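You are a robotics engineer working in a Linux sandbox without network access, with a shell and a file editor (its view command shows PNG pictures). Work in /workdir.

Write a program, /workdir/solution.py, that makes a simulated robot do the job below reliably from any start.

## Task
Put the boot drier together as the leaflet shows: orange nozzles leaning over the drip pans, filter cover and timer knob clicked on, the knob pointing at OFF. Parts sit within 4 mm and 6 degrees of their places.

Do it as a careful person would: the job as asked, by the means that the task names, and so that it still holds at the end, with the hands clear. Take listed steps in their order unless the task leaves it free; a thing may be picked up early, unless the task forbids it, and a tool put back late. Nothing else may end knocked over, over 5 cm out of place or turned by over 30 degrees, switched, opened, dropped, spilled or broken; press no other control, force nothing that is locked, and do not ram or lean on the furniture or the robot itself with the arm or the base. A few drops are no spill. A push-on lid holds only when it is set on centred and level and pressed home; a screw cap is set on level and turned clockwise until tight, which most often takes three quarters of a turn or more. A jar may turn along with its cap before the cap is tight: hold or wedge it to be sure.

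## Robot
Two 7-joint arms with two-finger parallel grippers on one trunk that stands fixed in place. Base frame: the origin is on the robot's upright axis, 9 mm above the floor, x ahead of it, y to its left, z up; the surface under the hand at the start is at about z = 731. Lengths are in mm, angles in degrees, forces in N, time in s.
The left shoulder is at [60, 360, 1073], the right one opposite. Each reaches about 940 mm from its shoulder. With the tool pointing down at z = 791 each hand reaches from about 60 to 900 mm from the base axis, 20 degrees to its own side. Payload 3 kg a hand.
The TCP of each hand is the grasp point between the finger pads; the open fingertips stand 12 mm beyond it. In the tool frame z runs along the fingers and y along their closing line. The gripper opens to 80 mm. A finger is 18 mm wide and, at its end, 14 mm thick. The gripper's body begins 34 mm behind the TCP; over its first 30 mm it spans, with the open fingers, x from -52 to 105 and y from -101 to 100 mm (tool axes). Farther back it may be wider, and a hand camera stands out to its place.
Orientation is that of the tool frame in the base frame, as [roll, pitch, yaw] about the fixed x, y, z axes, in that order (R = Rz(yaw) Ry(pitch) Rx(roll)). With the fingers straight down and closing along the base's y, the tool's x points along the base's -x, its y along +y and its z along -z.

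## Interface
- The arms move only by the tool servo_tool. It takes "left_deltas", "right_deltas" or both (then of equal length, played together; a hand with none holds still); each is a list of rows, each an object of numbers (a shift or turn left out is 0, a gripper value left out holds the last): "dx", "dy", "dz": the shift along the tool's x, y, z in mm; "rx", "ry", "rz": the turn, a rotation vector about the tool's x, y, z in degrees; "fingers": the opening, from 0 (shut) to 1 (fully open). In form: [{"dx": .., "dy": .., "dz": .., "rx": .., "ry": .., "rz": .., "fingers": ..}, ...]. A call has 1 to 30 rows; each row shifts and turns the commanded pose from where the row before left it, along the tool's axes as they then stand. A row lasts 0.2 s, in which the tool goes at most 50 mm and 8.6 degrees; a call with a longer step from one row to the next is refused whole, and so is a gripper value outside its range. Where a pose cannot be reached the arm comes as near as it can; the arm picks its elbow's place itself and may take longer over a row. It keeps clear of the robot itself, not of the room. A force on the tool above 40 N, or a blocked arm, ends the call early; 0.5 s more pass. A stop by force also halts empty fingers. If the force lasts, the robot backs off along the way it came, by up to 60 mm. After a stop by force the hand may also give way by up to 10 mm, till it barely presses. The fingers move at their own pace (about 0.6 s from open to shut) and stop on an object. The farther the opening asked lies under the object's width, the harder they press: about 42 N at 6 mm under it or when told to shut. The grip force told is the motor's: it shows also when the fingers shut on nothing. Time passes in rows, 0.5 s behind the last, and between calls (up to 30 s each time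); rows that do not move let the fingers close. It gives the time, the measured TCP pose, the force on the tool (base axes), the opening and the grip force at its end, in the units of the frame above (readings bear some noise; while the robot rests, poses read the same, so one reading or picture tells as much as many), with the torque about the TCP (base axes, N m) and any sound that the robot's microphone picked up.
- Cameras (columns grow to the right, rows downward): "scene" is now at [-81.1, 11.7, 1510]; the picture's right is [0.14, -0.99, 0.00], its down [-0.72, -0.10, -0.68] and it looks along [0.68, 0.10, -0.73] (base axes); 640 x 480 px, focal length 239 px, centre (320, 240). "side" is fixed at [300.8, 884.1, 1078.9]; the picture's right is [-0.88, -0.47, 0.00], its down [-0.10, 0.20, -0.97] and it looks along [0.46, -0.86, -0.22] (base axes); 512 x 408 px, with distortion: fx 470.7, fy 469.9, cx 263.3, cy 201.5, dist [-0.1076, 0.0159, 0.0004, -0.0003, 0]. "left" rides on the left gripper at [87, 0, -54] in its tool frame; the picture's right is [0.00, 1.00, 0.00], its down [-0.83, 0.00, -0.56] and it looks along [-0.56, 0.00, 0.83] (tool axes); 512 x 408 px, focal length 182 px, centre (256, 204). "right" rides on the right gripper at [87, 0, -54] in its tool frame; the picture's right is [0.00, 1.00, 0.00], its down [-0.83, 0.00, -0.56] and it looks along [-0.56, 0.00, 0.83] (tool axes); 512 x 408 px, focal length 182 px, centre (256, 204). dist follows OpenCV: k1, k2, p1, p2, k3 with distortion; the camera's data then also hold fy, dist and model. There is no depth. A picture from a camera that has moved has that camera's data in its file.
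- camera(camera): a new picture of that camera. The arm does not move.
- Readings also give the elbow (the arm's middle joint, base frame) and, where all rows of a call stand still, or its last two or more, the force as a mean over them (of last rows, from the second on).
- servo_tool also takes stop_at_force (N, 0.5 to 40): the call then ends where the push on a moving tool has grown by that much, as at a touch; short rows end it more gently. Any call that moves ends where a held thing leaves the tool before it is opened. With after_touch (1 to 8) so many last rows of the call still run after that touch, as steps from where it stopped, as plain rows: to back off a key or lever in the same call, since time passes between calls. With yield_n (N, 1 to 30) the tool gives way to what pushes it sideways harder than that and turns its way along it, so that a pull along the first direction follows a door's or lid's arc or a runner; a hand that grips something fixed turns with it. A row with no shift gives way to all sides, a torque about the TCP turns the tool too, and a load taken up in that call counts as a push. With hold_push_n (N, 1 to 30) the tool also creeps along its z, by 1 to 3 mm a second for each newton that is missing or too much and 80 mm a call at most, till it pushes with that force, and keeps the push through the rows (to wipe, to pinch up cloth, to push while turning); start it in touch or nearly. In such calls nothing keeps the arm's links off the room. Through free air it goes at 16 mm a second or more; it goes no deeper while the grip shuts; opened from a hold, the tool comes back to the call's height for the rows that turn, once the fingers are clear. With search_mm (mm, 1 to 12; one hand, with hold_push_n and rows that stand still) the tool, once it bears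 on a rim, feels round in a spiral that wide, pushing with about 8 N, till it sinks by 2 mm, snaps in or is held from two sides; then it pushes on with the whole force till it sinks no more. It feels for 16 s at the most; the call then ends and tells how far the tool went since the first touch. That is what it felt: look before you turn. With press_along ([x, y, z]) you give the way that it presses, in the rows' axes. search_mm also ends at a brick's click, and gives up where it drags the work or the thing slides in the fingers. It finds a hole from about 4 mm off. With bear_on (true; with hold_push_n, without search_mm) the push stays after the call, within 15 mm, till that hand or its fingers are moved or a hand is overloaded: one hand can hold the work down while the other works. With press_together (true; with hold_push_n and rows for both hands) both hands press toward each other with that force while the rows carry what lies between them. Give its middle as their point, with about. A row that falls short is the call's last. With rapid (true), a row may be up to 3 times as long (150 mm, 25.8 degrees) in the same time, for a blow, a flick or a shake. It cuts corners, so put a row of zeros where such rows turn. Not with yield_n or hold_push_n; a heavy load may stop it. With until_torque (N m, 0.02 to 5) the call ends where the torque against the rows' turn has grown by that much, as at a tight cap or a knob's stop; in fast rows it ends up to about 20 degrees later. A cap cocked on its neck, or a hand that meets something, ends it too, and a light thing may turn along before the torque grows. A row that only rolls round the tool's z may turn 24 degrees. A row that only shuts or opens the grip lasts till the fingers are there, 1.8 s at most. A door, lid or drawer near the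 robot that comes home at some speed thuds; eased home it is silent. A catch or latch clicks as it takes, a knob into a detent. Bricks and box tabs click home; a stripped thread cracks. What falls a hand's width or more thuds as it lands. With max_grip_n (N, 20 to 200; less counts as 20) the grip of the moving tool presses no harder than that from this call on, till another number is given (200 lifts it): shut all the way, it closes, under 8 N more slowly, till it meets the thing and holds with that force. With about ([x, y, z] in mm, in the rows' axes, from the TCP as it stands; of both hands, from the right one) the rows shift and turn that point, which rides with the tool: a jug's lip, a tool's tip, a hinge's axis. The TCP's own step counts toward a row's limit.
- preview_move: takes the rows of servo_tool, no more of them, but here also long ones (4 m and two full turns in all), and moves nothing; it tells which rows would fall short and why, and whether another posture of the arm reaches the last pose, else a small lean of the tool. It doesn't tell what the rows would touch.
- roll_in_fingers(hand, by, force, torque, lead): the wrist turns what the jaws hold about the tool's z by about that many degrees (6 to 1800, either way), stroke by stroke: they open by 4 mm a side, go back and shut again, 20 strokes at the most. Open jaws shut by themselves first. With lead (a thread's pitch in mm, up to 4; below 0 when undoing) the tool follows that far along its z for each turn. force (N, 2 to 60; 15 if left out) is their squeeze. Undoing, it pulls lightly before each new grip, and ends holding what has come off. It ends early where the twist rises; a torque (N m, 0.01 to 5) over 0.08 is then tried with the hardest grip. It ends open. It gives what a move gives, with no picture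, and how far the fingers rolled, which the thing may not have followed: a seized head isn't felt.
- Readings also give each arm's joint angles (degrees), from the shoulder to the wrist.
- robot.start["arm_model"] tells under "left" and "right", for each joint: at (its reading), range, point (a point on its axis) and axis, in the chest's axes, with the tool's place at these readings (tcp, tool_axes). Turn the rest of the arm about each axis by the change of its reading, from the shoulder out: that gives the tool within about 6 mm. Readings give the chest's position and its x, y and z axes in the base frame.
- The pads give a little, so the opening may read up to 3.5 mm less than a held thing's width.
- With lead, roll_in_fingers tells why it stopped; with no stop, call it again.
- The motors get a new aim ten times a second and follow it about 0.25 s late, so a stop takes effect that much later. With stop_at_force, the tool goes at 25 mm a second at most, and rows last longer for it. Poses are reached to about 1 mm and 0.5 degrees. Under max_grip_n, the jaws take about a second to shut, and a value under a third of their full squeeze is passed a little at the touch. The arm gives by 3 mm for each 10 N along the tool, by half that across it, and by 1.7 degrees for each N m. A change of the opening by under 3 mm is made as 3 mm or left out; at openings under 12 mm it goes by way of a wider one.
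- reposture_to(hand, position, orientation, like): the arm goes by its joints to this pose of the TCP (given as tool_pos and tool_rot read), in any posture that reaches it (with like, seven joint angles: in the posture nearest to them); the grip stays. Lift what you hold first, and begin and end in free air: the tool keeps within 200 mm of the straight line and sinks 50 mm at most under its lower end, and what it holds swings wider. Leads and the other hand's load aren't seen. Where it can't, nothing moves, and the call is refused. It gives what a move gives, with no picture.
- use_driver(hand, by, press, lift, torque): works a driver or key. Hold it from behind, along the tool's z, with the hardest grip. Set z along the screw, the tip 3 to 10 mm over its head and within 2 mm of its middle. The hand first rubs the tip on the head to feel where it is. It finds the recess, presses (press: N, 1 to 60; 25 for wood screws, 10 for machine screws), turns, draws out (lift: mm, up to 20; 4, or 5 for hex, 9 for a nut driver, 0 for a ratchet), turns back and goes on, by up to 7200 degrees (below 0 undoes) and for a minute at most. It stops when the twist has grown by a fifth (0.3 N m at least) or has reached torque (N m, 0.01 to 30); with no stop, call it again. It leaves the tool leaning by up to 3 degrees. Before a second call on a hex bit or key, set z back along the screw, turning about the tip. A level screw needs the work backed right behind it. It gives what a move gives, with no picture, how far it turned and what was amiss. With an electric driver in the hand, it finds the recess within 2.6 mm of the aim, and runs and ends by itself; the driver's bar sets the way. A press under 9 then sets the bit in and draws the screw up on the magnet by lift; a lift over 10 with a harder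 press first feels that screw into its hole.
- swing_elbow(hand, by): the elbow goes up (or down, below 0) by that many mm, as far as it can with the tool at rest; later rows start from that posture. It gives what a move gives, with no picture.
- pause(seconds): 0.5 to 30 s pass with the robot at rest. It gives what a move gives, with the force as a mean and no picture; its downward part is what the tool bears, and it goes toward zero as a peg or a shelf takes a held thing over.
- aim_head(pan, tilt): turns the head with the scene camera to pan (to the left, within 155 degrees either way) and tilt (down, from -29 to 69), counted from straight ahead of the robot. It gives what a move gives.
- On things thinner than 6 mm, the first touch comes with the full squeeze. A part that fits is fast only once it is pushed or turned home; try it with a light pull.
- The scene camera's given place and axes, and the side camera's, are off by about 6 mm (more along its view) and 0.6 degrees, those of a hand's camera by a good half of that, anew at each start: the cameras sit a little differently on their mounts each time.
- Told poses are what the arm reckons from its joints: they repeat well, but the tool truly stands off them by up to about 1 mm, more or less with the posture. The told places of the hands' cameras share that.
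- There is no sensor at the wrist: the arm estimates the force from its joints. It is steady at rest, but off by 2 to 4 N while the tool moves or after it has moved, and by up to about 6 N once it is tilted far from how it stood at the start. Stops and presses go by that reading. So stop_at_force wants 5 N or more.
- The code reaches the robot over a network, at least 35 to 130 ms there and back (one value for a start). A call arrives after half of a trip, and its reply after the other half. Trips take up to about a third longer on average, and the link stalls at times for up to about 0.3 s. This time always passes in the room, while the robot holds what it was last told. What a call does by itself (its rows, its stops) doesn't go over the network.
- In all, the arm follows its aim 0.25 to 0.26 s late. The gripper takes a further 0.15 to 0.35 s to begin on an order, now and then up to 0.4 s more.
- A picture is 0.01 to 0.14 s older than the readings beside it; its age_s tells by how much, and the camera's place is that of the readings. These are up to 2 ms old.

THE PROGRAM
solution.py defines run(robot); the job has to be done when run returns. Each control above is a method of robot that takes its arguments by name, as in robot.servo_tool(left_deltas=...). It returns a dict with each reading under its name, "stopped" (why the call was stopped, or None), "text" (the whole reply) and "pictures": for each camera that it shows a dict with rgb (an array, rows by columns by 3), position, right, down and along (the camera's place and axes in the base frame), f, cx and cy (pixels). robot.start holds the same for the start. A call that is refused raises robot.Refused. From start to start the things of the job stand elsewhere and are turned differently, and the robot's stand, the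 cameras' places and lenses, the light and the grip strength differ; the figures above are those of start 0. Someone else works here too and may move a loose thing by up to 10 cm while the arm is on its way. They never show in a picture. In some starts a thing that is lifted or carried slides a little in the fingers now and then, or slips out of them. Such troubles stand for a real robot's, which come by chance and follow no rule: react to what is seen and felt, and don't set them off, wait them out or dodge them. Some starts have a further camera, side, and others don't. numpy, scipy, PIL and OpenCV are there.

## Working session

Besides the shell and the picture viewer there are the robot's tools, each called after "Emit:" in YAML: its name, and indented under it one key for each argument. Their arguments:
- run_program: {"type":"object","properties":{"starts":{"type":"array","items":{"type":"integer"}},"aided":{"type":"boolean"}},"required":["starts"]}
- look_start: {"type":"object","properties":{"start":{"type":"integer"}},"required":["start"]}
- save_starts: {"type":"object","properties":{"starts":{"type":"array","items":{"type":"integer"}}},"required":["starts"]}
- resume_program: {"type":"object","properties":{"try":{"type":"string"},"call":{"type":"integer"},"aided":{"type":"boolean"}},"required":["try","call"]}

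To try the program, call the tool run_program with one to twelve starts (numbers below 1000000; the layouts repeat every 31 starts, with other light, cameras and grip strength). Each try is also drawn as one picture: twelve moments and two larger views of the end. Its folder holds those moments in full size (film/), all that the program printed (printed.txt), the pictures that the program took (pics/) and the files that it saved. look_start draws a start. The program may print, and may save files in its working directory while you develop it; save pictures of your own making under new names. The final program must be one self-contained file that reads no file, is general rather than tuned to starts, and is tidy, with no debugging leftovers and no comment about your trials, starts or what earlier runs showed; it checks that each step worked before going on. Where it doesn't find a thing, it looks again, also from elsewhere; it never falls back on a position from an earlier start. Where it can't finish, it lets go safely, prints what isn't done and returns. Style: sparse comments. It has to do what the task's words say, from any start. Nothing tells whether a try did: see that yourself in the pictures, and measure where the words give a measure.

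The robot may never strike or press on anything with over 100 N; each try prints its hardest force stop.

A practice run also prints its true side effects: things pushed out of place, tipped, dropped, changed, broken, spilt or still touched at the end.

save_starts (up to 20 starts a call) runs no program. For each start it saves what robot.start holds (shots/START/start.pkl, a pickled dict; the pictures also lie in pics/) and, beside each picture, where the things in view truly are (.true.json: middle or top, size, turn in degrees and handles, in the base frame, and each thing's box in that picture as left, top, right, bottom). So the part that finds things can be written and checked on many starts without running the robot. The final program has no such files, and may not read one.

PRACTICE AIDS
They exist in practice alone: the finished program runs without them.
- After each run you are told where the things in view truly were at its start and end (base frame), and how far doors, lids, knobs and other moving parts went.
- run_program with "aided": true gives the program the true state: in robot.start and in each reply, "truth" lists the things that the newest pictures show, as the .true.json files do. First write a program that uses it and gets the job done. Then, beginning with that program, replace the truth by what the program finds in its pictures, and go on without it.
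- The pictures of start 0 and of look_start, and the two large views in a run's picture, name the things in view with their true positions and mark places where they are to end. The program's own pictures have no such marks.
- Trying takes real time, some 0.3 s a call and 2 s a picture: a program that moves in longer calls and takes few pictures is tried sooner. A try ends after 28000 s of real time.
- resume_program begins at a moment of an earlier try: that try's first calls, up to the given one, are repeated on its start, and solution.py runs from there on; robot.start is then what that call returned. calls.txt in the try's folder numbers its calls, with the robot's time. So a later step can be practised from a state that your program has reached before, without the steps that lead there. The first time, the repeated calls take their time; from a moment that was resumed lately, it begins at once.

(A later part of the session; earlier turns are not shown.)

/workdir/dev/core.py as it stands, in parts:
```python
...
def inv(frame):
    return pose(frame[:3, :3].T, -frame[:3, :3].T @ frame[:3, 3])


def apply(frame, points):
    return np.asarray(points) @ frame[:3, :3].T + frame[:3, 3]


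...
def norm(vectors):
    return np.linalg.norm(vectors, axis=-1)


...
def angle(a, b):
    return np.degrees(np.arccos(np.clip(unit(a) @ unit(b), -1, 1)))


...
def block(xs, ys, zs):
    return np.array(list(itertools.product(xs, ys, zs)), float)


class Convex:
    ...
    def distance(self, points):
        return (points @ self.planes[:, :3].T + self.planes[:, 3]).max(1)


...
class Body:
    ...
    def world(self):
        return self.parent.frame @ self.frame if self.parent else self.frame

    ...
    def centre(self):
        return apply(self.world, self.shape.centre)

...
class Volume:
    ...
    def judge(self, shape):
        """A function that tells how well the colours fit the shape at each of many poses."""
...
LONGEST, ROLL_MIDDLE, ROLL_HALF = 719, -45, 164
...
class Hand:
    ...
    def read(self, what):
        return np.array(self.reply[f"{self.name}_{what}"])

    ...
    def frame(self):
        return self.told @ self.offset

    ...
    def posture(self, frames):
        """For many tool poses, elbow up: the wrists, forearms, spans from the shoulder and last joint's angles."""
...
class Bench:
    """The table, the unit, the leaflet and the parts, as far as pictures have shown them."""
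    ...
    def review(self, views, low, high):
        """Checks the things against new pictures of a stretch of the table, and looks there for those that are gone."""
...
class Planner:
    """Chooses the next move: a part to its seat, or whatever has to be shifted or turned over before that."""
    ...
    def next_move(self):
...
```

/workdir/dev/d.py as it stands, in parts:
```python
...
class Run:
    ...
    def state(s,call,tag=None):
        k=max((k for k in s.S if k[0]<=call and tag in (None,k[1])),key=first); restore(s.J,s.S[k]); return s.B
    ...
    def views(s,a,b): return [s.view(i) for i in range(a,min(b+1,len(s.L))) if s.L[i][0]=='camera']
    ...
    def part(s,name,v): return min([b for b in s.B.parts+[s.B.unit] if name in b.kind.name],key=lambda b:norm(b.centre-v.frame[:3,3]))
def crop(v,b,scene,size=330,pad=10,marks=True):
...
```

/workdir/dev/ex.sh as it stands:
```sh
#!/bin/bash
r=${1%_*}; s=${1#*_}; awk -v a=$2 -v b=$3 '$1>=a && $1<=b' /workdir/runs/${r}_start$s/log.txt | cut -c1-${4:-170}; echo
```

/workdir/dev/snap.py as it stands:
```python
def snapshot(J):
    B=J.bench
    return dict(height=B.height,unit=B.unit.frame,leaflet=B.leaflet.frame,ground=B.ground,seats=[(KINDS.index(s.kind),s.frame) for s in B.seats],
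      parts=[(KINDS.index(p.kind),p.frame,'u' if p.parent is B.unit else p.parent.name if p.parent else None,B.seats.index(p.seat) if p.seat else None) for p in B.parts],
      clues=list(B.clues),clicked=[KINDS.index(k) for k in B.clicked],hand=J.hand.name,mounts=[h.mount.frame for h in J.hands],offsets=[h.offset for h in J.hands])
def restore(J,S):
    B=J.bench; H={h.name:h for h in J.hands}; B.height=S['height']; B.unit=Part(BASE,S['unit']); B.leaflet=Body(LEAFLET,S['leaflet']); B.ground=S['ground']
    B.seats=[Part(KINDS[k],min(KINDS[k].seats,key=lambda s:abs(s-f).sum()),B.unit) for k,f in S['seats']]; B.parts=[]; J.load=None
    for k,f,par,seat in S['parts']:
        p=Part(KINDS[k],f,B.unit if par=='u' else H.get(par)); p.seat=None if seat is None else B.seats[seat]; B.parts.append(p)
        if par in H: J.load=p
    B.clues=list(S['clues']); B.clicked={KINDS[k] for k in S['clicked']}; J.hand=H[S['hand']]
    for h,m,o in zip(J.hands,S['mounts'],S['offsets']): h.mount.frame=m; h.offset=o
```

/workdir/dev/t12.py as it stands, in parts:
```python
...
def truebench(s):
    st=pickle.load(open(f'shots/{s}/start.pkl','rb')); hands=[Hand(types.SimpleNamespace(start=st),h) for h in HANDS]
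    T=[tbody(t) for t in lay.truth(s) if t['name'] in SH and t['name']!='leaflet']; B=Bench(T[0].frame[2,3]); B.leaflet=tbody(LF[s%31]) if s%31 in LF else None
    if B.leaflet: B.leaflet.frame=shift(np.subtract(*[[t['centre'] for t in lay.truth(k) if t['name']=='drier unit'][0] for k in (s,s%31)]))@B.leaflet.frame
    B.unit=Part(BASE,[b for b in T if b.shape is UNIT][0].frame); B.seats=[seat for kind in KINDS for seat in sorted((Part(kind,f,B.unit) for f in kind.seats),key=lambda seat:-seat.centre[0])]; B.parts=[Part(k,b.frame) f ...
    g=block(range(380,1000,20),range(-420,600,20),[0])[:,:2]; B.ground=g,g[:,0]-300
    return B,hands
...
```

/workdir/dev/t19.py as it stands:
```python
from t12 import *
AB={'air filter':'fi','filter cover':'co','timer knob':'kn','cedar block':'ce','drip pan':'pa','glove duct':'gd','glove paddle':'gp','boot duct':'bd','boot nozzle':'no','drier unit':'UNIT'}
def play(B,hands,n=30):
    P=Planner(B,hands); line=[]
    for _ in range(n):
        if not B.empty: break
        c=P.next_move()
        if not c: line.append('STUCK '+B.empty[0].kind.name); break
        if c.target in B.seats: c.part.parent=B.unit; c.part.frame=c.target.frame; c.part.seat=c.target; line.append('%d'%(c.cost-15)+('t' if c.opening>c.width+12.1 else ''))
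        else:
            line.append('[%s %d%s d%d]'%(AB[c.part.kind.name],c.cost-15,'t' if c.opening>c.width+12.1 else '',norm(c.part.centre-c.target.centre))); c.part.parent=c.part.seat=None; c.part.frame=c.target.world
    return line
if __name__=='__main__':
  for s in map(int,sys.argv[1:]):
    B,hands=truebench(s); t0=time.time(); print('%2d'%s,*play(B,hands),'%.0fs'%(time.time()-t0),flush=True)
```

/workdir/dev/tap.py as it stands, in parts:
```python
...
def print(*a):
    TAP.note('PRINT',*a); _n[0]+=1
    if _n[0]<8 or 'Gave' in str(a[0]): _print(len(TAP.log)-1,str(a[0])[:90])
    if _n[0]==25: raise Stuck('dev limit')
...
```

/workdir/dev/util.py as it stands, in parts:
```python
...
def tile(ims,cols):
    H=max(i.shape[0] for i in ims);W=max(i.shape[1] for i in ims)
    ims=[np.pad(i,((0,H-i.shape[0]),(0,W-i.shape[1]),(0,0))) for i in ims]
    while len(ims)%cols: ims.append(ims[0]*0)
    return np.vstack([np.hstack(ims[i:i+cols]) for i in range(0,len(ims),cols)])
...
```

```bash
cd /workdir && export OMP_NUM_THREADS=1 && dev/ex.sh 019_231 604 672 200; dev/ex.sh 019_231 367 380 200;  cat dev/pv.py; python dev/pv.py 019_231 614:nozzle; cat src/35_seek.py
```

```text
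604    !  3 (left hand): it sank and bears again, or is held from two sides; the comm [-2.1, 1.5, 0.4]
604    push 17.9 -> 1.6 True [ 1.3 -1.3 -1.5]
608    see [ 0.1 -0.9 -0.8] pa95 no83 co77 gp85 bd97 no13 bd79
608    settle bd 1.0 0.6 True
608 CARRY boot nozzle right cost 31 w 31 43.0 at [651. -35. 829.] lean 39 30 seat [  0.  -17.5  74.8]
614    see [ 0.4 -0.6 -1.3] pa50 gd88 gp74 co76 gd94 gp82 ce47 bd94 no15 bd92
614 PRINT the boot nozzle isn't where it was
628    see [-0.3  0.6 -0.6] U63 pa20 gd84 gp78 pa95 no57 kn75 co88 gd94 gp82 ce82 bd95 bd76
628    FOUND [] missing ['pa', 'no'] 1.7s
655    see [ 0.1 -1.1  0.3] U59 gp88 no89 gd88 gp86 bd95 bd83
655    FOUND [] missing ['pa', 'no'] 7.2s
671    see [ 0.1 -1.  -0.5] U52 gd81 gp88 pa96 no87 kn86 co91 gd94 gp84 ce84 bd96 bd84
671    FOUND [] missing ['pa', 'no'] 1.7s

367 PRINT the boot duct left the fingers
380    see [-0.6 -0.9 -0.3] U66 pa87 gd77 gp94 co85 gd81 gp84 ce85
380    settle bd 1.2 0.3 True
380    FOUND [('bd', [858.0, 72.0, 845.0], [0.0, 0.0, 1.0], (282, 90))] missing [] 1.3s
380    FOUND [] missing [] 0.0s
380 CARRY boot duct right cost 18 w 44 56.0 at [ 764. -210.  792.] lean 15 15 seat [-1.7  0.  86.3]

from d import *
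ims=[]
for a in sys.argv[1:]:
    if ':' not in a: R=Run(a); continue
    c,name=a.split(':'); v=R.post(int(c)); ims.append(crop(v,R.part(name,v),R.B.bodies))
cv2.imwrite('pics/k.png',tile(ims,min(4,len(ims))))
def find_fingers(views):
    """Finds where a camera really sits on its hand from the fingertips in its pictures."""
    view, mount = views[0], views[0].mount
    light = np.median([v.rgb.mean(2) for v in views], axis=0)
    moves = block(*[np.arange(-15, 15.1, 1.25)] * 3)
    score = 0
    for finger in view.fingers:
        trace = Trace(view, finger, [], 1)
        pixels = view.pixels(apply(view.seen(finger), trace.points) - moves[:, None])
        score += (sample(light, pixels + 2 * trace.normals) - 2 * sample(light, pixels - 2 * trace.normals)).sum(1)
    mount.frame = mount.frame @ shift(moves[score.argmax()])
    fit(views, [], [Unknown(mount, (2, 2, 2, 0.1, 0.1, 0.1))], [], (4, 2))


def find_mark(views, knob, scene):
    """Turns the knob's frame to where the pictures show its white line. Returns how clear the line is."""
    def paleness(view, points):
        colours = sample(view.rgb, view.pixels(apply(view.seen(knob), points)))
        return colours[..., 2] / (colours[..., 0] + 10)

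    def shows_top(view):
        ring = apply(view.seen(knob), prism(disc(22), 20))
        pixels = view.pixels(ring)
        return view.within(pixels).all() and (abs(view.cast(pixels, scene)[0] - norm(ring)) < 1).all()

    views = sorted(filter(shows_top, views), key=lambda view: norm(view.seen(knob)[:3, 3]))
    spins = np.arange(0, 360, 3)
    spokes = np.array([apply(turn(spin * Z), block([0], range(5, 12), [20.4])) for spin in spins])
    score = sum((np.median(paleness(view, spokes), axis=1) / len(views) for view in views), np.zeros(len(spins)))
    score = ndimage.gaussian_filter1d(score - np.median(score), 2, mode="wrap")
    if score.max() > 0.04:
        knob.frame = knob.frame @ turn(spins[score.argmax()] * Z)
        aside, along = np.arange(-4, 4.1, 0.25), np.arange(4, 11.1, 0.5)
        for _ in range(2 if norm(views[0].seen(knob)[:3, 3]) < 170 else 0):
            pale = paleness(views[0], block(aside, along, [20.4]).reshape(len(aside), -1, 3))
            pale = np.maximum(pale - 0.7 * np.percentile(pale, 30) - 0.3 * pale.max(), 1e-6)
            slope = np.polyfit(along, aside @ pale / pale.sum(0), 1)[0]
            knob.frame = knob.frame @ turn(-np.degrees(np.arctan(slope)) * Z)
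    return score.max()


def relief(view, part, scene):
    """How patterned a flat part's top looks in a picture, and how much that picture counts."""
    face = block(*[np.linspace(-0.72, 0.72, 15)] * 2, [1])
    face = face[norm(face[:, :2]) < (0.75 if part.shape is KNOB else 2)]
    points = apply(view.seen(part), face * part.shape.high)
    pixels = view.pixels(points)
    facing = -unit(points.mean(0)) @ view.seen(part)[:3, 2]
    if facing < 0.35 or not view.within(pixels).all() or (view.cast(pixels, scene)[0] < norm(points) - 2).any():
        return 1, 0
    red, green, blue = sample(view.rgb, pixels[None])[0].T
    level = 255 * blue / (red + 10) if part.shape is KNOB else green
    low, high = np.percentile(level - face @ np.linalg.lstsq(face, level, rcond=None)[0], (3, 97))
    return high - low + 1, np.sqrt(ConvexHull(pixels).volume) * max(part.world[2, 2], 0.2)


def set_right_way_up(views, part, scene):
    """Turns a part's frame over once the pictures show its patterned top where its plain underside should be."""
    frames = {1: part.frame, -1: part.frame @ turn(180 * X, part.shape.centre)}
    for view, sign in itertools.product(views, frames):
        part.frame = frames[sign]
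        pattern, weight = relief(view, part, scene)
        part.right_way_up += sign * weight * np.clip(np.log(pattern / part.kind.pattern), -1, 1)
    part.frame, part.right_way_up = frames[-1 if part.right_way_up < 0 else 1], abs(part.right_way_up)


def read_marks(views, part, scene):
    """Settles what a part's outline leaves open."""
    if part.kind.pattern and not part.parent:
        set_right_way_up(views, part, scene)
    if part.shape is KNOB and part.world[2, 2] > 0.9:
        find_mark(views, part, scene)


class Volume:
    """The paints that some pictures show at the nodes of a grid in space."""

    def __init__(self, views, low, high, pitch, screens=()):
        self.low, self.pitch = np.array(low, float), pitch
        self.size = tuple(np.ceil((high - self.low) / pitch).astype(int))
        self.nodes = nodes = self.low + pitch * np.indices(self.size).reshape(3, -1).T
        self.counts = np.zeros((len(nodes), HIDDEN + 1), np.uint8)
        for view in views:
            self.counts[np.arange(len(nodes)), view.paint_at(nodes, screens)] += 1
        self.seen = np.maximum(len(views) - self.counts[:, HIDDEN], min(len(views), 3)).astype(np.float32)

    def clear(self, bodies):
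        taken = distances(self.nodes, bodies, 3) < 3
        self.counts[taken] = 0
        self.counts[taken, TABLE] = self.seen[taken]

    def table_top(self):
        """Places in the grid's lowest layer that lie well within the table's edges, and how far."""
        wood = ndimage.binary_opening((self.counts[:, TABLE] > 0.6 * self.seen).reshape(self.size)[..., 0], iterations=3)
        inset = ndimage.distance_transform_edt(np.pad(ndimage.binary_fill_holes(wood), 1))[1:-1:5, 1:-1:5] * self.pitch
        return self.nodes.reshape(*self.size, 3)[::5, ::5, 0, :2][inset > 80], inset[inset > 80]

    def votes(self, shape, against):
        weights = {TABLE: -against, GREY: -against / 2, **LOOKS[shape]}
        votes = sum(self.counts[:, paint] * np.float32(w) for paint, w in weights.items()) / self.seen
        return votes.clip(-against / 3, 1).reshape(self.size)

    def footprint(self, shape):
        """The pose, up to a half turn, at which a big thing's foot fits the grid's lowest layer best."""
        margin = int(shape.radius / self.pitch) + 4
        votes = np.pad(self.votes(shape, 2)[..., 0], margin)
        nodes = self.pitch * block(*[np.arange(-margin, margin + 1)] * 2, [0])
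        found = []
        for spin in range(-180, 0, 3):
            out = (abs(apply(turn(-spin * Z), nodes)) - shape.high)[:, :2].max(1).reshape(2 * margin + 1, -1)
            inside, around = np.where(out < -15, 0.3, out < 0), (out > 0) & (out < 15)
            scores = cv2.matchTemplate(votes, np.float32(inside / inside.sum() - around / around.sum()), cv2.TM_CCORR)
            cell = np.unravel_index(scores.argmax(), scores.shape)
            found.append((scores[cell], shift(self.low + self.pitch * np.r_[cell, 0]) @ turn(spin * Z)))
        return max(found, key=first)[1]

    def proposals(self, shape, stances, count):
        """The poses, among all shifts and spins of the stances, at which the colours fit the shape best."""
        margin = int(shape.radius * 1.3 / self.pitch) + 2
        votes = np.pad(self.votes(shape, 0.7), ((margin, margin), (margin, margin), (0, margin)))
        strides, found = np.array(votes.strides) // votes.itemsize, []
        for stance in stances:
            height = apply(stance, shape.centre)[2]
            cells = np.argwhere(votes[:, :, round((height - self.low[2]) / self.pitch)] > 0.3)
            if not len(cells):
                continue
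            frames = [turn(spin * Z) @ stance for spin in range(0, 360, 15)]
            frames = [shift(-apply(f, shape.centre) * (1, 1, 0)) @ f for f in frames]
            scores = np.zeros((len(cells), len(frames)))
            for (i, frame), (sign, points) in itertools.product(enumerate(frames), zip((1, -1), shape.skin)):
                steps = ((apply(frame, points) - self.low * Z) / self.pitch).round().astype(int)
                steps = steps[steps[:, 2] >= 0] @ strides
                scores[:, i] += sign * votes.ravel()[(cells @ strides[:2])[:, None] + steps].mean(1)
            places = np.c_[self.low[:2] + (cells - margin) * self.pitch, np.zeros(len(cells))]
            for _ in range(count):
                cell, i = np.unravel_index(scores.argmax(), scores.shape)
                found.append((scores[cell, i], shift(places[cell]) @ frames[i]))
                scores[norm(places - places[cell]) < 0.7 * shape.radius] = 0
        return [frame for score, frame in sorted(found, key=first, reverse=True) if score > 0.25]

    def judge(self, shape):
        """A function that tells how well the colours fit the shape at each of many poses."""
        votes = np.pad(self.votes(shape, 0.7), 1, constant_values=-0.2)

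        def mean_vote(frames, points):
            cells = ((spread(frames, points) - self.low) / self.pitch + 1.5).astype(int)
            return votes.ravel()[np.ravel_multi_index(cells.T, votes.shape, mode="clip")].mean(0)

        return lambda frames: mean_vote(frames, shape.skin[0]) - mean_vote(frames, shape.skin[1])

    def tumbled(self, shape, count):
        """The poses, turned in any way, at which the colours fit the shape best."""
        random, judge = np.random.default_rng(0), self.judge(shape)
        solid = ndimage.uniform_filter(self.votes(shape, 0.7), 5).ravel()
        if solid.max() < 0.3:
            return []
        middles = random.choice(self.nodes[solid > 0.8 * solid.max()], (40, 60))
        turns = Rotation.random(40 * 60, random).as_matrix().reshape(40, 60, 3, 3)
        for scale, kept in ((1, 24), (0.7, 16), (0.5, 12), (0.3, count), (0.2, count), (0, count)):
            frames = np.tile(np.eye(4), (len(turns), 60, 1, 1))
            frames[..., :3, :3], frames[..., :3, 3] = turns, middles - turns @ shape.centre
            scores = judge(frames.reshape(-1, 4, 4)).reshape(-1, 60)
            rows = np.argsort(-scores.max(1))[:kept]
            best = rows, scores[rows].argmax(1)
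            jolts = random.normal(0, scale, (2, 60, 3)) * np.linspace(0, 1, 60)[:, None] ** 0.5
            middles = middles[best][:, None] + 6 * jolts[0]
            turns = Rotation.from_rotvec(0.35 * jolts[1]).as_matrix() @ turns[best][:, None]
        return list(frames[best])
```

View /workdir/pics/k.png

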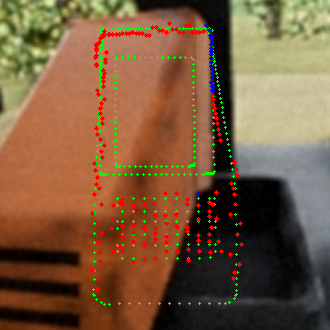

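```bash
cd /workdir && export OMP_NUM_THREADS=1 && sed -n 1,175p src/30_fit.py
```

```text
# ---------------------------------------------------------------- fitting shapes to pictures

TABLE_RGB = np.array([170, 160, 110], np.float32)
FREE = 50.0
ON_TABLE, LYING = (FREE, FREE, 0.4, 0.1, 0.1, FREE), (FREE, FREE, 0.4, 0.5, 0.5, FREE)


def contrast_table():
    """For each paint against each other, the colour weights that are larger on the first."""
    table = np.zeros((VAGUE + 1, VAGUE + 1, 3))
    pairs = {(GREY, TABLE): (-0.44, -0.22, 0.87), (WHITE, TABLE): (-0.7, -0.2, 1.1), (WHITE, GREY): (1.6, 0.3, -1.5),
             (ORANGE, TABLE): (0.62, -0.72, -0.32), (BROWN, TABLE): (1.2, -1.6, 0), (BLUE, DARK): (-0.62, 0, 0.78)}
    pairs.update({(paint, DARK): (0.58, 0.58, 0.58) for paint in (TABLE, GREY, WHITE)})
    pairs.update({(BLUE, ground): (-0.72, -0.25, 0.65) for ground in (TABLE, GREY, WHITE)})
    for ground in (DARK, GREY, WHITE, BLUE):
        pairs.update({(ORANGE, ground): (0.75, -0.2, -0.63), (BROWN, ground): (1.3, -0.3, -1.15)})
    for (a, b), weights in pairs.items():
        table[a, b], table[b, a] = weights, np.negative(weights)
    return table


CONTRAST = contrast_table()


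class Body:
    """A shape at a pose: in the base frame, or in the frame of the hand or body that carries it."""

    def __init__(self, shape, frame, parent=None):
        self.shape, self.frame, self.parent = shape, frame, parent

    @property
    def world(self):
        return self.parent.frame @ self.frame if self.parent else self.frame

    @property
    def centre(self):
        return apply(self.world, self.shape.centre)

    def attach(self, parent):
        self.frame, self.parent = inv(parent.frame) @ self.world if parent else self.world, parent


class Mount:
    """A camera's pose on its hand, and how many pixels bright areas bleed into dark ones in its pictures."""

    def __init__(self, frame):
        self.frame, self.bleed = frame, 0.54


class View:
    """A hand camera's picture, with the tool's pose and the fingers as they stood."""

    def __init__(self, hand, picture):
        self.hand, self.frame, self.mount = hand, hand.frame, hand.mount
        self.focal, self.middle = picture["f"], np.array([picture["cx"], picture["cy"]]) - 0.5
        self.rgb = balanced(picture["rgb"])
        side = shift(Y * hand.opening / 2)
        self.fingers = [Body(FINGER, side, hand), Body(FINGER, turn(180 * Z) @ side, hand)]
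        self.gripper = self.fingers + [Body(PALM, pose(), hand)]

    @property
    def camera(self):
        return self.frame @ self.mount.frame

    def seen(self, body):
        """The body's pose in the camera's frame."""
        return inv(self.mount.frame) @ body.frame if body.parent is self.hand else inv(self.camera) @ body.world

    def pixels(self, points):
        return self.middle + self.focal * points[..., :2] / np.maximum(points[..., 2:], 1.0)

    def rays(self, pixels):
        return unit(np.c_[(pixels - self.middle) / self.focal, np.ones(len(pixels))])

    def within(self, pixels, margin=3):
        return ((pixels > margin) & (pixels < np.array(self.rgb.shape[1::-1]) - 1 - margin)).all(-1)

    def cast(self, pixels, bodies):
        """Distance and paint that the bodies and the gripper should show at the pixels."""
        rays = self.rays(pixels)
        depth, paint = np.full(len(rays), np.inf), np.full(len(rays), TABLE)
        for body in bodies + self.gripper:
            seen = self.seen(body)
            which = passing(apply(seen, body.shape.centre), body.shape.radius, rays)
            if len(which):
                found, colour = body.shape.cast(inv(seen)[:3, 3], rays[which] @ seen[:3, :3])
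                nearer = found < depth[which]
                depth[which[nearer]], paint[which[nearer]] = found[nearer], colour[nearer]
        return depth, paint

    def depths(self, bodies):
        """The distance to the bodies and the gripper at every fourth pixel."""
        coarse = np.mgrid[2:self.rgb.shape[0]:4, 2:self.rgb.shape[1]:4]
        return self.cast(coarse.reshape(2, -1).T[:, ::-1], bodies)[0].reshape(coarse.shape[1:])

    def paints(self):
        """Each pixel's paint, judged by its colour."""
        rgb = cv2.GaussianBlur(self.rgb, (3, 3), 0.6)
        red, green, blue = np.log(rgb + 8).transpose(2, 0, 1)
        warm, cool, light = red - green, blue - green, rgb.max(2)
        rules = {HIDDEN: ndimage.binary_dilation(self.depths([]) < np.inf, border_value=1).repeat(4, 0).repeat(4, 1),
                 ORANGE: (warm > 0.28) & (cool < -0.52), BROWN: (warm > 0.15) & (cool < -0.22),
                 BLUE: (warm < -0.2) & (cool > 0.1), TABLE: (warm > -0.02) & (cool < -0.21) & (light > 55),
                 DARK: light < 80, GREY: abs(warm) < 0.11}
        return np.select(list(rules.values()), list(rules), VAGUE).astype(np.uint8)

    def paint_at(self, points, screens=()):
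        points = apply(inv(self.camera), points)
        column, row = self.pixels(points).round().astype(int).clip(0, np.array(self.paints.shape[::-1]) - 1).T
        if screens:
            return np.where(norm(points) > self.depths(screens)[row // 4, column // 4], HIDDEN, self.paints[row, column])
        return self.paints[row, column]

    def share_of_table(self, body):
        """How much bare table shows where the body should."""
        return (self.paint_at(apply(body.world, body.shape.skin[0])) == TABLE).mean()

    def grain(self):
        light = np.log(self.rgb.mean(2) + 15)
        return np.tanh(20 * (cv2.GaussianBlur(light, (0, 0), 1) - cv2.GaussianBlur(light, (0, 0), 2.5)))

    def likeness(self, earlier, body):
        """How much a held body looks as it did in an earlier picture, whatever the light."""
        inside = (self.depths([body]) < self.depths([])).repeat(4, 0).repeat(4, 1)
        return unit(self.grain[inside]) @ unit(earlier.grain[inside])

    def shows_colour_of(self, body, scene):
        """For some pixels where the body should be in plain sight, whether they have its colour."""
        pixels = self.pixels(apply(self.seen(body), body.shape.skin[0]))
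        pixels = pixels[self.within(pixels)]
        column, row = pixels[self.cast(pixels, [body])[0] <= self.cast(pixels, scene)[0]].round().astype(int).T
        paints = self.paints[row, column]
        return np.isin(paints[paints != HIDDEN], list(LOOKS[body.shape]))

    def outline(self, body):
        """The body's contours: points in its frame, their pixels, outward normals, paints and lengths."""
        seen, edges = self.seen(body), body.shape.edges
        sight = edges[:, 0] - inv(seen)[:3, 3]
        which = np.flatnonzero((sight * edges[:, 2]).sum(1) * (sight * edges[:, 3]).sum(1) < 0)
        points, steps, one, other = edges[which].transpose(1, 0, 2) @ seen[:3, :3].T
        points = points + seen[:3, 3]
        pixels = self.pixels(points)
        along = self.pixels(points + steps) - pixels
        normals = unit(along)[:, ::-1] * (1, -1)
        normals *= np.sign(((self.pixels(points + 0.1 * (one + other)) - pixels) * normals).sum(1))[:, None]
        keep = self.within(pixels) & (points[:, 2] > 20)
        return (edges[which[keep], 0], pixels[keep], normals[keep], body.shape.edge_paint[which[keep]],
                norm(along[keep]))


def balanced(rgb):
    """The picture scaled so that the table has its usual colour."""
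    rgb = rgb.astype(np.float32)
    some = rgb[:300:4, ::4].reshape(-1, 3)
    red, green, blue = some.T
    wood = (green > 70) & (blue < 0.93 * green) & (blue > 0.4 * green) & (abs(red / (green + 1) - 1.05) < 0.17)
    return rgb * (TABLE_RGB / np.median(some[wood], axis=0)) if wood.sum() > 200 else rgb


def sample(image, pixels):
    pixels = pixels.astype(np.float32)
    return cv2.remap(image, pixels[..., 0], pixels[..., 1], cv2.INTER_LINEAR, borderMode=cv2.BORDER_REPLICATE)


class Trace:
    """Where a picture shows a body's visible contours, sought within some pixels of where they should be."""

    def __init__(self, view, body, scene, reach):
        self.view, self.body = view, body
        points, pixels, normals, paint, length = view.outline(body)
        distance = norm(apply(view.seen(body), points))
        aside = np.array([[0], [-0.7], [0.7], [1.9]]) + np.array([[0], [0], [1], [1]]) * 0.6 * view.focal / distance
        probes = pixels + aside[..., None] * normals
```

```bash
cd /workdir && export OMP_NUM_THREADS=1 && cat > dev/t44.py <<'E'
from d import *
R=Run(sys.argv[1]); a,b=map(int,sys.argv[2:4]); V=R.views(a,b); B=R.state(a); place=np.array(eval(sys.argv[4]))
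g=Bench.guesses; G=[]
def gg(s,views,vol,kind,fallen):
    for sh,p in g(s,views,vol,kind,fallen):
        j=vol.judge(kind.shape)(p.frame[None])[0]; G.append((sh*j,p)); print(kind.name,'%.2f %.2f'%(sh,j),p.centre.round(),p.world[2,:3]); yield sh,p
Bench.guesses=gg
print([(p.kind.name,p.centre) for p in B.review(V,place-230,place+230)])
p=max((x for x in G if sys.argv[5] in x[1].kind.name),key=first)[1]
cv2.imwrite('pics/k.png',tile([crop(v,p,list({*B.bodies,p}),pad=20) for v in V],4))
E
python dev/t44.py 019_231 614 628 651,-60 nozzle
```

```text
boot nozzle 0.60 0.61 [652. -58. 833.] [-0.    0.94  0.35]
boot nozzle 0.19 0.62 [655. -64. 836.] [0.73 0.69 0.05]
boot nozzle 0.22 0.62 [653. -65. 839.] [ 0.17 -0.64 -0.75]
boot nozzle 0.26 0.60 [655. -63. 834.] [0.89 0.44 0.06]
boot nozzle 0.21 0.63 [654. -62. 834.] [0.66 0.75 0.1 ]
boot nozzle 0.27 0.61 [652. -63. 832.] [-0.05  0.97  0.25]
boot nozzle 0.09 0.54 [647. -68. 824.] [0.24 0.81 0.54]
boot nozzle 0.07 0.59 [648. -63. 833.] [0.87 0.34 0.35]
[('boot nozzle', array([651.83, -58.41, 833.43]))]
```

View /workdir/pics/k.png

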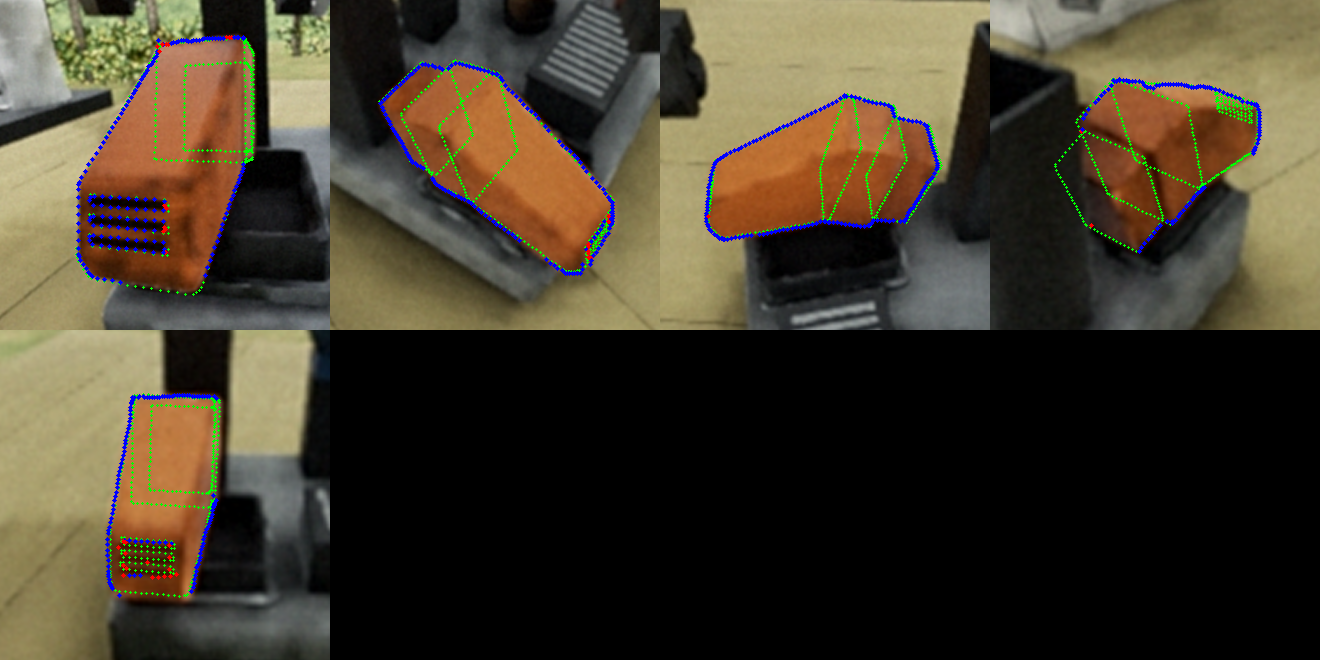

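```bash
cd /workdir && cat > dev/slips.py <<'E'
import glob,re,sys,numpy as np
for d in sorted(sum((glob.glob(f'runs/{a}*') for a in sys.argv[1:]),[])):
    try: txt=open(d+'/log.txt').read()
    except: continue
    out=[]
    for c in txt.split('CARRY ')[1:]:
        name=''.join(w[0] for w in c.split()[:2]); ev=[]; n=0
        for l in c.split('\n'):
            if "'held'" in l: n+=1
            m=re.search(r'SLID\? \S+ -> \S+ \[(.*?)\]',l)
            if m and np.linalg.norm(np.array(m[1].split(),float))>2.5: ev.append('s%d@%d'%(np.linalg.norm(np.array(m[1].split(),float)),n))
            m=re.search(r'! (?:thud)? (\d+) .*left the tool',l)
            if m: ev.append('OUT@%d.%s'%(n,m[1]))
        if ev: out.append(name+':'+','.join(ev))
    if out: print(d[5:].replace('start',''),*out)
E
python dev/slips.py 01 009 008
```

```text
013_0 bn:s6@2,s3@3
013_10 cb:OUT@1.26 dp:s6@1 bd:OUT@1.3 bn:s3@1
013_11 bd:OUT@1.3
013_12 af:s5@3
013_28 af:s2@1
014_2 dp:OUT@1.24 fc:s13@5 fc:s6@2,s21@3,s22@4 fc:s19@3,s4@4,s19@5 tk:s3@2 dp:OUT@1.3 dp:s2@2
014_4 af:s4@2 fc:s9@3,s14@4,s10@5 fc:OUT@1.3 fc:s9@3,s10@4,s5@5 fc:s14@4,s8@5
015_11 fc:OUT@0.4 dp:OUT@0.4 gp:s17@1
015_12 bn:s2@2
015_5 gd:s2@2
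015_7 dp:s2@1 bd:s5@1
016_107 af:s2@2,s3@3
016_111 bd:s2@1
016_112 af:OUT@1.10 dp:s4@1 dp:s3@1 gd:s2@1,OUT@1.3 gd:s3@1,OUT@1.20 gp:OUT@1.5 bn:s5@2
016_114 af:s12@2,s6@4
016_118 gd:s2@1
016_120 af:s15@2 fc:s8@1,s5@2 dp:s3@1 dp:s2@2 gd:OUT@0.1 bn:OUT@1.14 bn:OUT@1.27 bn:s6@1 bn:s4@1 bn:s6@1 bn:s2@5 bn:OUT@1.6
016_96 af:s15@2 fc:OUT@0.4 fc:OUT@1.3
016_99 cb:s3@1 dp:s4@1
019_108 bn:s5@1,OUT@1.2 bn:s9@2
019_114 dp:s3@1 dp:s3@1
019_231 bd:OUT@1.5 bd:OUT@1.3 bd:s4@1 bd:OUT@0.4
019_62 dp:s3@1 bn:s4@1 bd:s3@1
019_96 gp:OUT@1.4 gd:s5@1,OUT@1.3
```

```bash
cd /workdir && export OMP_NUM_THREADS=1 && grep -h "CARRY glove duct left" runs/019_start96/log.txt; grep -h -A8 "CARRY glove duct" runs/016_start112/log.txt | grep -v see | cut -c1-150 | head -16; cat > dev/t45.py <<'E'
from t19 import *
def depth(k,g):
    pad=block(np.arange(-9,9.1,1),[0],np.arange(-5,12.1,1))
    for d in range(0,20):
        if (np.min([s.outer.distance(apply(g,pad)+d*Z) for s in k.shape.solids[:3]],0)<0).sum()<12: return d
    return 20
for s in map(int,sys.argv[1:]):
    B,hands=truebench(s); P=Planner(B,hands); line=[]; n=0
    while B.empty and n<30:
        c=P.next_move(); n+=1
        if not c: line.append('STUCK'); break
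        d=depth(c.part.kind,inv(c.held))
        if not c.part.kind.flat and d<12 and c.part is not B.unit: line.append('%s d%d t%d sp%d'%(AB[c.part.kind.name],d,c.twist,LONGEST-c.hand.posture(np.array([c.part.world@c.grasp,c.target.world@inv(c.held)]))[2].max()))
        if c.target in B.seats: c.part.parent=B.unit; c.part.frame=c.target.frame; c.part.seat=c.target
        else: c.part.parent=c.part.seat=None; c.part.frame=c.target.world
    if line or n>14: print(s,'n%d'%n,*line,sep=' | ',flush=True)
E
python dev/t45.py $(seq 0 15) > /tmp/a.txt & python dev/t45.py $(seq 16 30) 108 231 > /tmp/b.txt; wait; cat /tmp/a.txt /tmp/b.txt
```

```text
212 CARRY glove duct left cost 56 w 30 49.5 at [876.  21. 761.] lean 30 30 seat [-0.  -7.5 55. ]
204 CARRY glove duct left cost 38 w 26 38.0 at [877. 311. 761.] lean 15 15 seat [-4.3  0.  57.9]
212    grip 25.2 43.3 [ 0.9 -1.8  2.3]
225    !  3 (left hand): it sank and bears again, or is held from two sides; the comm [-1.8, -0.6, 0.2]
225    push 15.5 -> 1.5 True [0.1 0.3 2.6]
--
229 CARRY glove duct left cost 57 w 30 49.5 at [874.  73. 761.] lean 30 30 [500.  80. 761.] [-0.  -4.5 49.8]
236    grip 30.0 43.2 [ 0.  -1.   0.6]
239    SLID? 0.71 -> 0.89 [ 2.2 -0.3  1.5] [ 0.3  1.1 -0.3]
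240    !  3 (left hand): the held thing left the tool; the commanded pose is now the 
240 PRINT the glove duct left the fingers
254    FOUND [('gd', [883.0, 123.0, 748.0], [-1.0, -0.0, 0.0], (2, 90))] missing [] 1.1s
--
290 CARRY glove duct left cost 67 w 55 67.0 at [879. 178. 748.] lean 15 15 [480. -20. 749.] [-6.3  1.7 27.5]
295    grip 55.0 43.5 [0.5 0.7 1.2]
298    SLID? 0.53 -> 0.79 [-2.6  0.3  2.5] [-0.2  0.2 -0. ]
300    ! thud 20 (left hand): the held thing left the tool; the commanded pose is now the
0 | n16
5 | n16
6 | n15
7 | n17
8 | n15 | no d10 t0 sp4
12 | n17
14 | n17
16 | n15
17 | n15
18 | n17
19 | n16 | gd d10 t0 sp18
21 | n16 | bd d7 t0 sp54
25 | n15
26 | n14 | gd d10 t0 sp4
27 | n15
28 | n15
29 | n14 | gd d9 t0 sp17
108 | n16 | bd d10 t-30 sp4
231 | n17
```

```bash
cd /workdir && sed -n 175,275p src/30_fit.py; grep -n "skin" -B2 -A12 src/10_geometry.py | sed -n 1,40p
```

```text
        probes = pixels + aside[..., None] * normals
        depth, shown = (a.reshape(4, -1) for a in view.cast(probes.reshape(-1, 2), scene))
        weights = CONTRAST[paint, shown[2]]
        keep = (depth[0] > distance - 2) & (shown[1] == paint) & (shown[2] == shown[3]) & weights.any(1)
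        self.points, self.normals, self.length = points[keep], normals[keep], length[keep]
        self.found, self.weight, self.darker = pixels[keep], np.zeros(keep.sum()), np.zeros(keep.sum())
        if keep.any():
            self.seek(weights[keep], reach)

    def seek(self, weights, reach):
        steps = np.arange(-reach - 1.25, reach + 1.3, 0.5)
        line = self.found[:, None] + steps[:, None] * self.normals[:, None]
        aside = (self.normals[:, ::-1] * (1, -1))[:, None]
        colours = sum(sample(self.view.rgb, line + k * aside) for k in (-1, 0, 1)) / 3
        level = (colours * weights[:, None]).sum(2)
        fall, steps = level[:, :-3] - level[:, 3:], steps[:-3] + 0.75
        inner = fall[:, 1:-1]
        peaks = np.where((inner >= fall[:, :-2]) & (inner > fall[:, 2:]), np.maximum(inner, 0), 0)
        best = (peaks * np.exp(-0.5 * (steps[1:-1] / reach) ** 2)).argmax(1)
        rows = np.arange(len(best))
        before, peak, after = (fall[rows, best + k] for k in range(3))
        fine = np.clip(0.25 * (after - before) / np.maximum(2 * peak - before - after, 1e-3), -0.5, 0.5)
        self.found = self.found + (steps[best + 1] + fine)[:, None] * self.normals
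        inside, outside = (sample(self.view.rgb, (self.found + k * self.normals)[None])[0] for k in (-1.5, 1.5))
        share = (inside - outside) * weights
        darker = (share * (outside - inside) / (outside + inside + 1)).sum(1) / np.maximum(share.sum(1), 5)
        self.darker = np.clip(darker, -1, 1)
        self.found += self.view.mount.bleed * self.darker[:, None] * self.normals
        self.weight = np.clip((peaks[rows, best] - 5) / 15, 0, 1) * self.length

    def misfit(self):
        """Each point's miss in pixels, its place in the base frame, and the miss's gradient there."""
        view, camera = self.view, self.view.camera
        points = apply(view.seen(self.body), self.points)
        miss = ((view.pixels(points) - self.found) * self.normals).sum(1)
        depth = np.maximum(points[:, 2:], 1.0)
        slope = np.c_[self.normals, -(self.normals * points[:, :2] / depth).sum(1)] * view.focal / depth
        return miss, apply(camera, points), slope @ camera[:3, :3].T


class Unknown:
    """Lets a thing's frame shift and turn about a pivot, as far as the spreads (mm, degrees) make likely."""

    def __init__(self, thing, spread, pivot=None):
        self.thing, self.start, self.spread = thing, thing.frame, np.array(spread, float)
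        self.pivot = thing.frame[:3, 3] if pivot is None else np.array(pivot, float)
        self.change = np.zeros(6)

    def step(self, by):
        self.change += by
        self.thing.frame = shift(self.change[:3]) @ turn(self.change[3:], self.pivot) @ self.start

    def jacobian(self, trace, points, slope):
        view, body = trace.view, trace.body
        held = body.parent is view.hand
        if self.thing is body:
            sign, parent = 1, view.frame if held else body.world @ inv(body.frame)
        elif self.thing is body.parent:
            sign, parent = 1, pose()
        elif self.thing is view.mount:
            sign, parent = -1, view.frame
        elif self.thing is view and not held:
            sign, parent = -1, pose()
        else:
            return None
        arm = points - apply(parent, self.pivot + self.change[:3])
        return sign * np.c_[slope @ parent[:3, :3], np.radians(np.cross(arm, slope) @ parent[:3, :3])]


def fit(views, bodies, unknowns, scene, reaches=(6, 3, 2)):
    """Moves the unknowns till the bodies' contours lie on the pictures' edges. Returns the last traces."""
    prior = np.concatenate([u.spread for u in unknowns]) ** -2
    for reach in reaches:
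        traces = [Trace(view, body, scene, reach) for view in views
                  for body in bodies + (view.fingers if any(u.thing is view.mount for u in unknowns) else [])]
        for width in (0.6 * reach, 0.35 * reach, 0.2 * reach):
            normal = np.diag(prior)
            pull = -prior * np.concatenate([u.change for u in unknowns])
            for trace in traces:
                miss, points, slope = trace.misfit()
                blocks = {i: u.jacobian(trace, points, slope) for i, u in enumerate(unknowns)}
                used = [i for i in blocks if blocks[i] is not None]
                if used and len(miss):
                    columns = np.concatenate([np.arange(6) + 6 * i for i in used])
                    jacobian = np.hstack([blocks[i] for i in used])
                    weighted = jacobian.T * (trace.weight / (1 + (miss / width) ** 2))
                    normal[np.ix_(columns, columns)] += weighted @ jacobian
                    pull[columns] -= weighted @ miss
            for unknown, by in zip(unknowns, np.linalg.solve(normal, pull).reshape(-1, 6)):
                unknown.step(by)
    return traces


def support(traces, body):
    """The share of the body's visible contour that lies on edges, and that contour's length in pixels."""
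    mine = [t for t in traces if t.body is body]
    total = sum(t.length.sum() for t in mine)
    good = sum(np.minimum(3 * t.weight, t.length) @ np.exp(-(t.misfit()[0] / 1.1) ** 2) for t in mine)
    return good / max(total, 1.0), total


167-
168-    @functools.cached_property
169:    def skin(self):
170-        """Points just inside and just outside the surface."""
171-        thick = 3 + self.radius / 15
172-        points = np.random.default_rng(0).uniform(self.low - 2 * thick, self.high + 2 * thick, (8000, 3))
173-        depth = np.min([s.outer.distance(points) for s in self.solids], axis=0) / thick
174-        return points[(depth > -1.3) & (depth < -0.2)][:150], points[(depth > 0.2) & (depth < 1.3)][:150]
175-
176-    def cast(self, origin, rays):
177-        """Distance and paint at which each ray meets the shape."""
178-        depth, paint = np.full(len(rays), np.inf), np.zeros(len(rays), int)
179-        for solid in self.solids:
180-            which = passing(solid.centre - origin, solid.radius, rays)
181-            if len(which):
```

```bash
cd /workdir && export OMP_NUM_THREADS=1 && cat dev/snap.py; cat > dev/t46.py <<'E'
# replay every close search of the logged runs
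from d import *
import re
for d in sorted(sum((glob.glob(f'runs/{a}*') for a in sys.argv[1:]),[])):
    txt=open(d+'/log.txt').read(); calls=sorted({int(c) for c in re.findall(r'(\d+) +FOUND',txt)})
    if not calls: continue
    R=Run(d); out=[]
    for c in calls:
        s=max(k[0] for k in R.S if k[1]=='loop' and k[0]<c); V=R.views(s+1,c)
        if len(V)!=4: continue
        try: B=R.state(s,'loop')
        except Exception as e: out.append('x'); continue
        if not B.clues: continue
        place=B.clues[0][:2]; t0=time.time(); F=B.review(V,place-230,place+230); T=sum((v.truth for v in V),[])
        e=lambda p:min((round(norm(t['centre']-p.centre)),round(min(abs(t['tilt']-angle(f[:3,2],Z)) for f in p.world@p.kind.twins))) for t in T if t['name']==p.kind.name)
        out.append('%d:'%c+','.join('%s%d/%d'%(p.kind.name[0]+p.kind.name.split()[1][0],*e(p))+('S' if p.seat else '')+('!!' if e(p)[0]>5 or e(p)[1]>6 else '') for p in F)+''.join(' MISS '+k.name for k in B.missing)+'(%ds)'%(time.time()-t0))
    print(d[5:].replace('start',''),*out,flush=True)
E
python dev/t46.py 013 014 015 019 > /tmp/a.txt 2>&1 & python dev/t46.py 016 > /tmp/b.txt 2>&1; wait; cat /tmp/a.txt /tmp/b.txt | cut -c1-400
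```

```text
def snapshot(J):
    B=J.bench
    return dict(height=B.height,unit=B.unit.frame,leaflet=B.leaflet.frame,ground=B.ground,seats=[(KINDS.index(s.kind),s.frame) for s in B.seats],
      parts=[(KINDS.index(p.kind),p.frame,'u' if p.parent is B.unit else p.parent.name if p.parent else None,B.seats.index(p.seat) if p.seat else None) for p in B.parts],
      clues=list(B.clues),clicked=[KINDS.index(k) for k in B.clicked],hand=J.hand.name,mounts=[h.mount.frame for h in J.hands],offsets=[h.offset for h in J.hands])
def restore(J,S):
    B=J.bench; H={h.name:h for h in J.hands}; B.height=S['height']; B.unit=Part(BASE,S['unit']); B.leaflet=Body(LEAFLET,S['leaflet']); B.ground=S['ground']
    B.seats=[Part(KINDS[k],min(KINDS[k].seats,key=lambda s:abs(s-f).sum()),B.unit) for k,f in S['seats']]; B.parts=[]; J.load=None
    for k,f,par,seat in S['parts']:
        p=Part(KINDS[k],f,B.unit if par=='u' else H.get(par)); p.seat=None if seat is None else B.seats[seat]; B.parts.append(p)
        if par in H: J.load=p
    B.clues=list(S['clues']); B.clicked={KINDS[k] for k in S['clicked']}; J.hand=H[S['hand']]
    for h,m,o in zip(J.hands,S['mounts'],S['offsets']): h.mount.frame=m; h.offset=o
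013_10 120:cb2/0(1s) 136:cb1/0(1s) 153:cb2/0(1s) 170:cb2/0(1s) 186:cb2/0(1s) 202:cb2/0(1s) 223:cb2/0(1s) 239:cb2/0(1s) 255:cb2/0(1s) 459:bd2/0(1s)
013_11 153:dp1/0(1s) 359:bd117/0S!!(1s)
013_12 140:af4/8S!!(1s)
Traceback (most recent call last):
  File "/workdir/dev/t46.py", line 7, in <module>
    R=Run(d); out=[]
  File "/workdir/dev/d.py", line 47, in __init__
    s.d=d=d if '/' in d else 'runs/%s_start%s'%tuple(d.split('_')); s.L=pickle.load(open(d+'/log.pkl','rb')); s.S=pickle.load(open(d+'/states.pkl','rb')); s.f=Fake(s.L); s.J=Job(s.f); s.B=s.J.bench
                                                                                                                              ~~~~^^^^^^^^^^^^^^^^^^^^^^
FileNotFoundError: [Errno 2] No such file or directory: 'runs/013_start28/states.pkl'
016_101 74:fc4/0,af8/0S!!(2s) 184:dp3/0(1s) 292:gd2/0(1s)
016_106 99:tk1/0(1s) 145:cb1/0(1s)
016_107 190:dp2/1(1s)
016_108 278:bd3/0(1s)
016_110 146:dp1/0(1s)
016_111 49:fc2/0(2s) 100:(1s) 218:cb2/0S(1s)
016_112 55:af2/0(1s) 254:gd2/0(1s) 271:gd2/0(1s) 290:gd2/0(1s) 314:gd2/0(1s) 364:gp1/0(1s) 427:gp1/0(1s)
016_114 47:af2/0(1s) 90: MISS air filter(1s)
016_118 47:af2/0(1s) 92:fc2/0(2s) 180:cb2/0S(1s)
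016_120 94: MISS air filter MISS filter cover(2s) 247:fc1/0(1s) 419:gd1/0(1s) 572:bn1/0(2s) 595:bn1/1(1s) 614:bn2/1(1s) 641:bn3/1(1s) 668:bn2/1(1s) 695:bn2/2(1s) 713:bn3/1(1s) 773:bn1/0(3s)
016_96 75:af5/23S!!(1s) 133:fc3/0(1s) 191:fc3/0(1s) 249:fc3/0(1s) 307:fc3/0(1s) 363:fc3/0(1s) 421:fc3/0(2s) 479:fc3/0,af5/19S!!(2s) 537:fc3/0(1s) 595:fc3/0(1s) 653:fc3/0(1s) 711:fc3/0(1s) 769:fc2/0(1s) 827:fc2/0(1s) 885:fc3/0(1s) 905:fc3/0(1s) 963:fc2/0(1s) 986:fc3/0(1s) 1066:fc3/0(1s) 1124:fc3/0(1s) 1182:fc2/0(1s) 1239:fc3/0(1s) 1297:fc3/0(1s) 1355:fc2/0,af5/19S!!(2s)
016_99 48:af2/0(1s) 192:dp1/0(1s)
```

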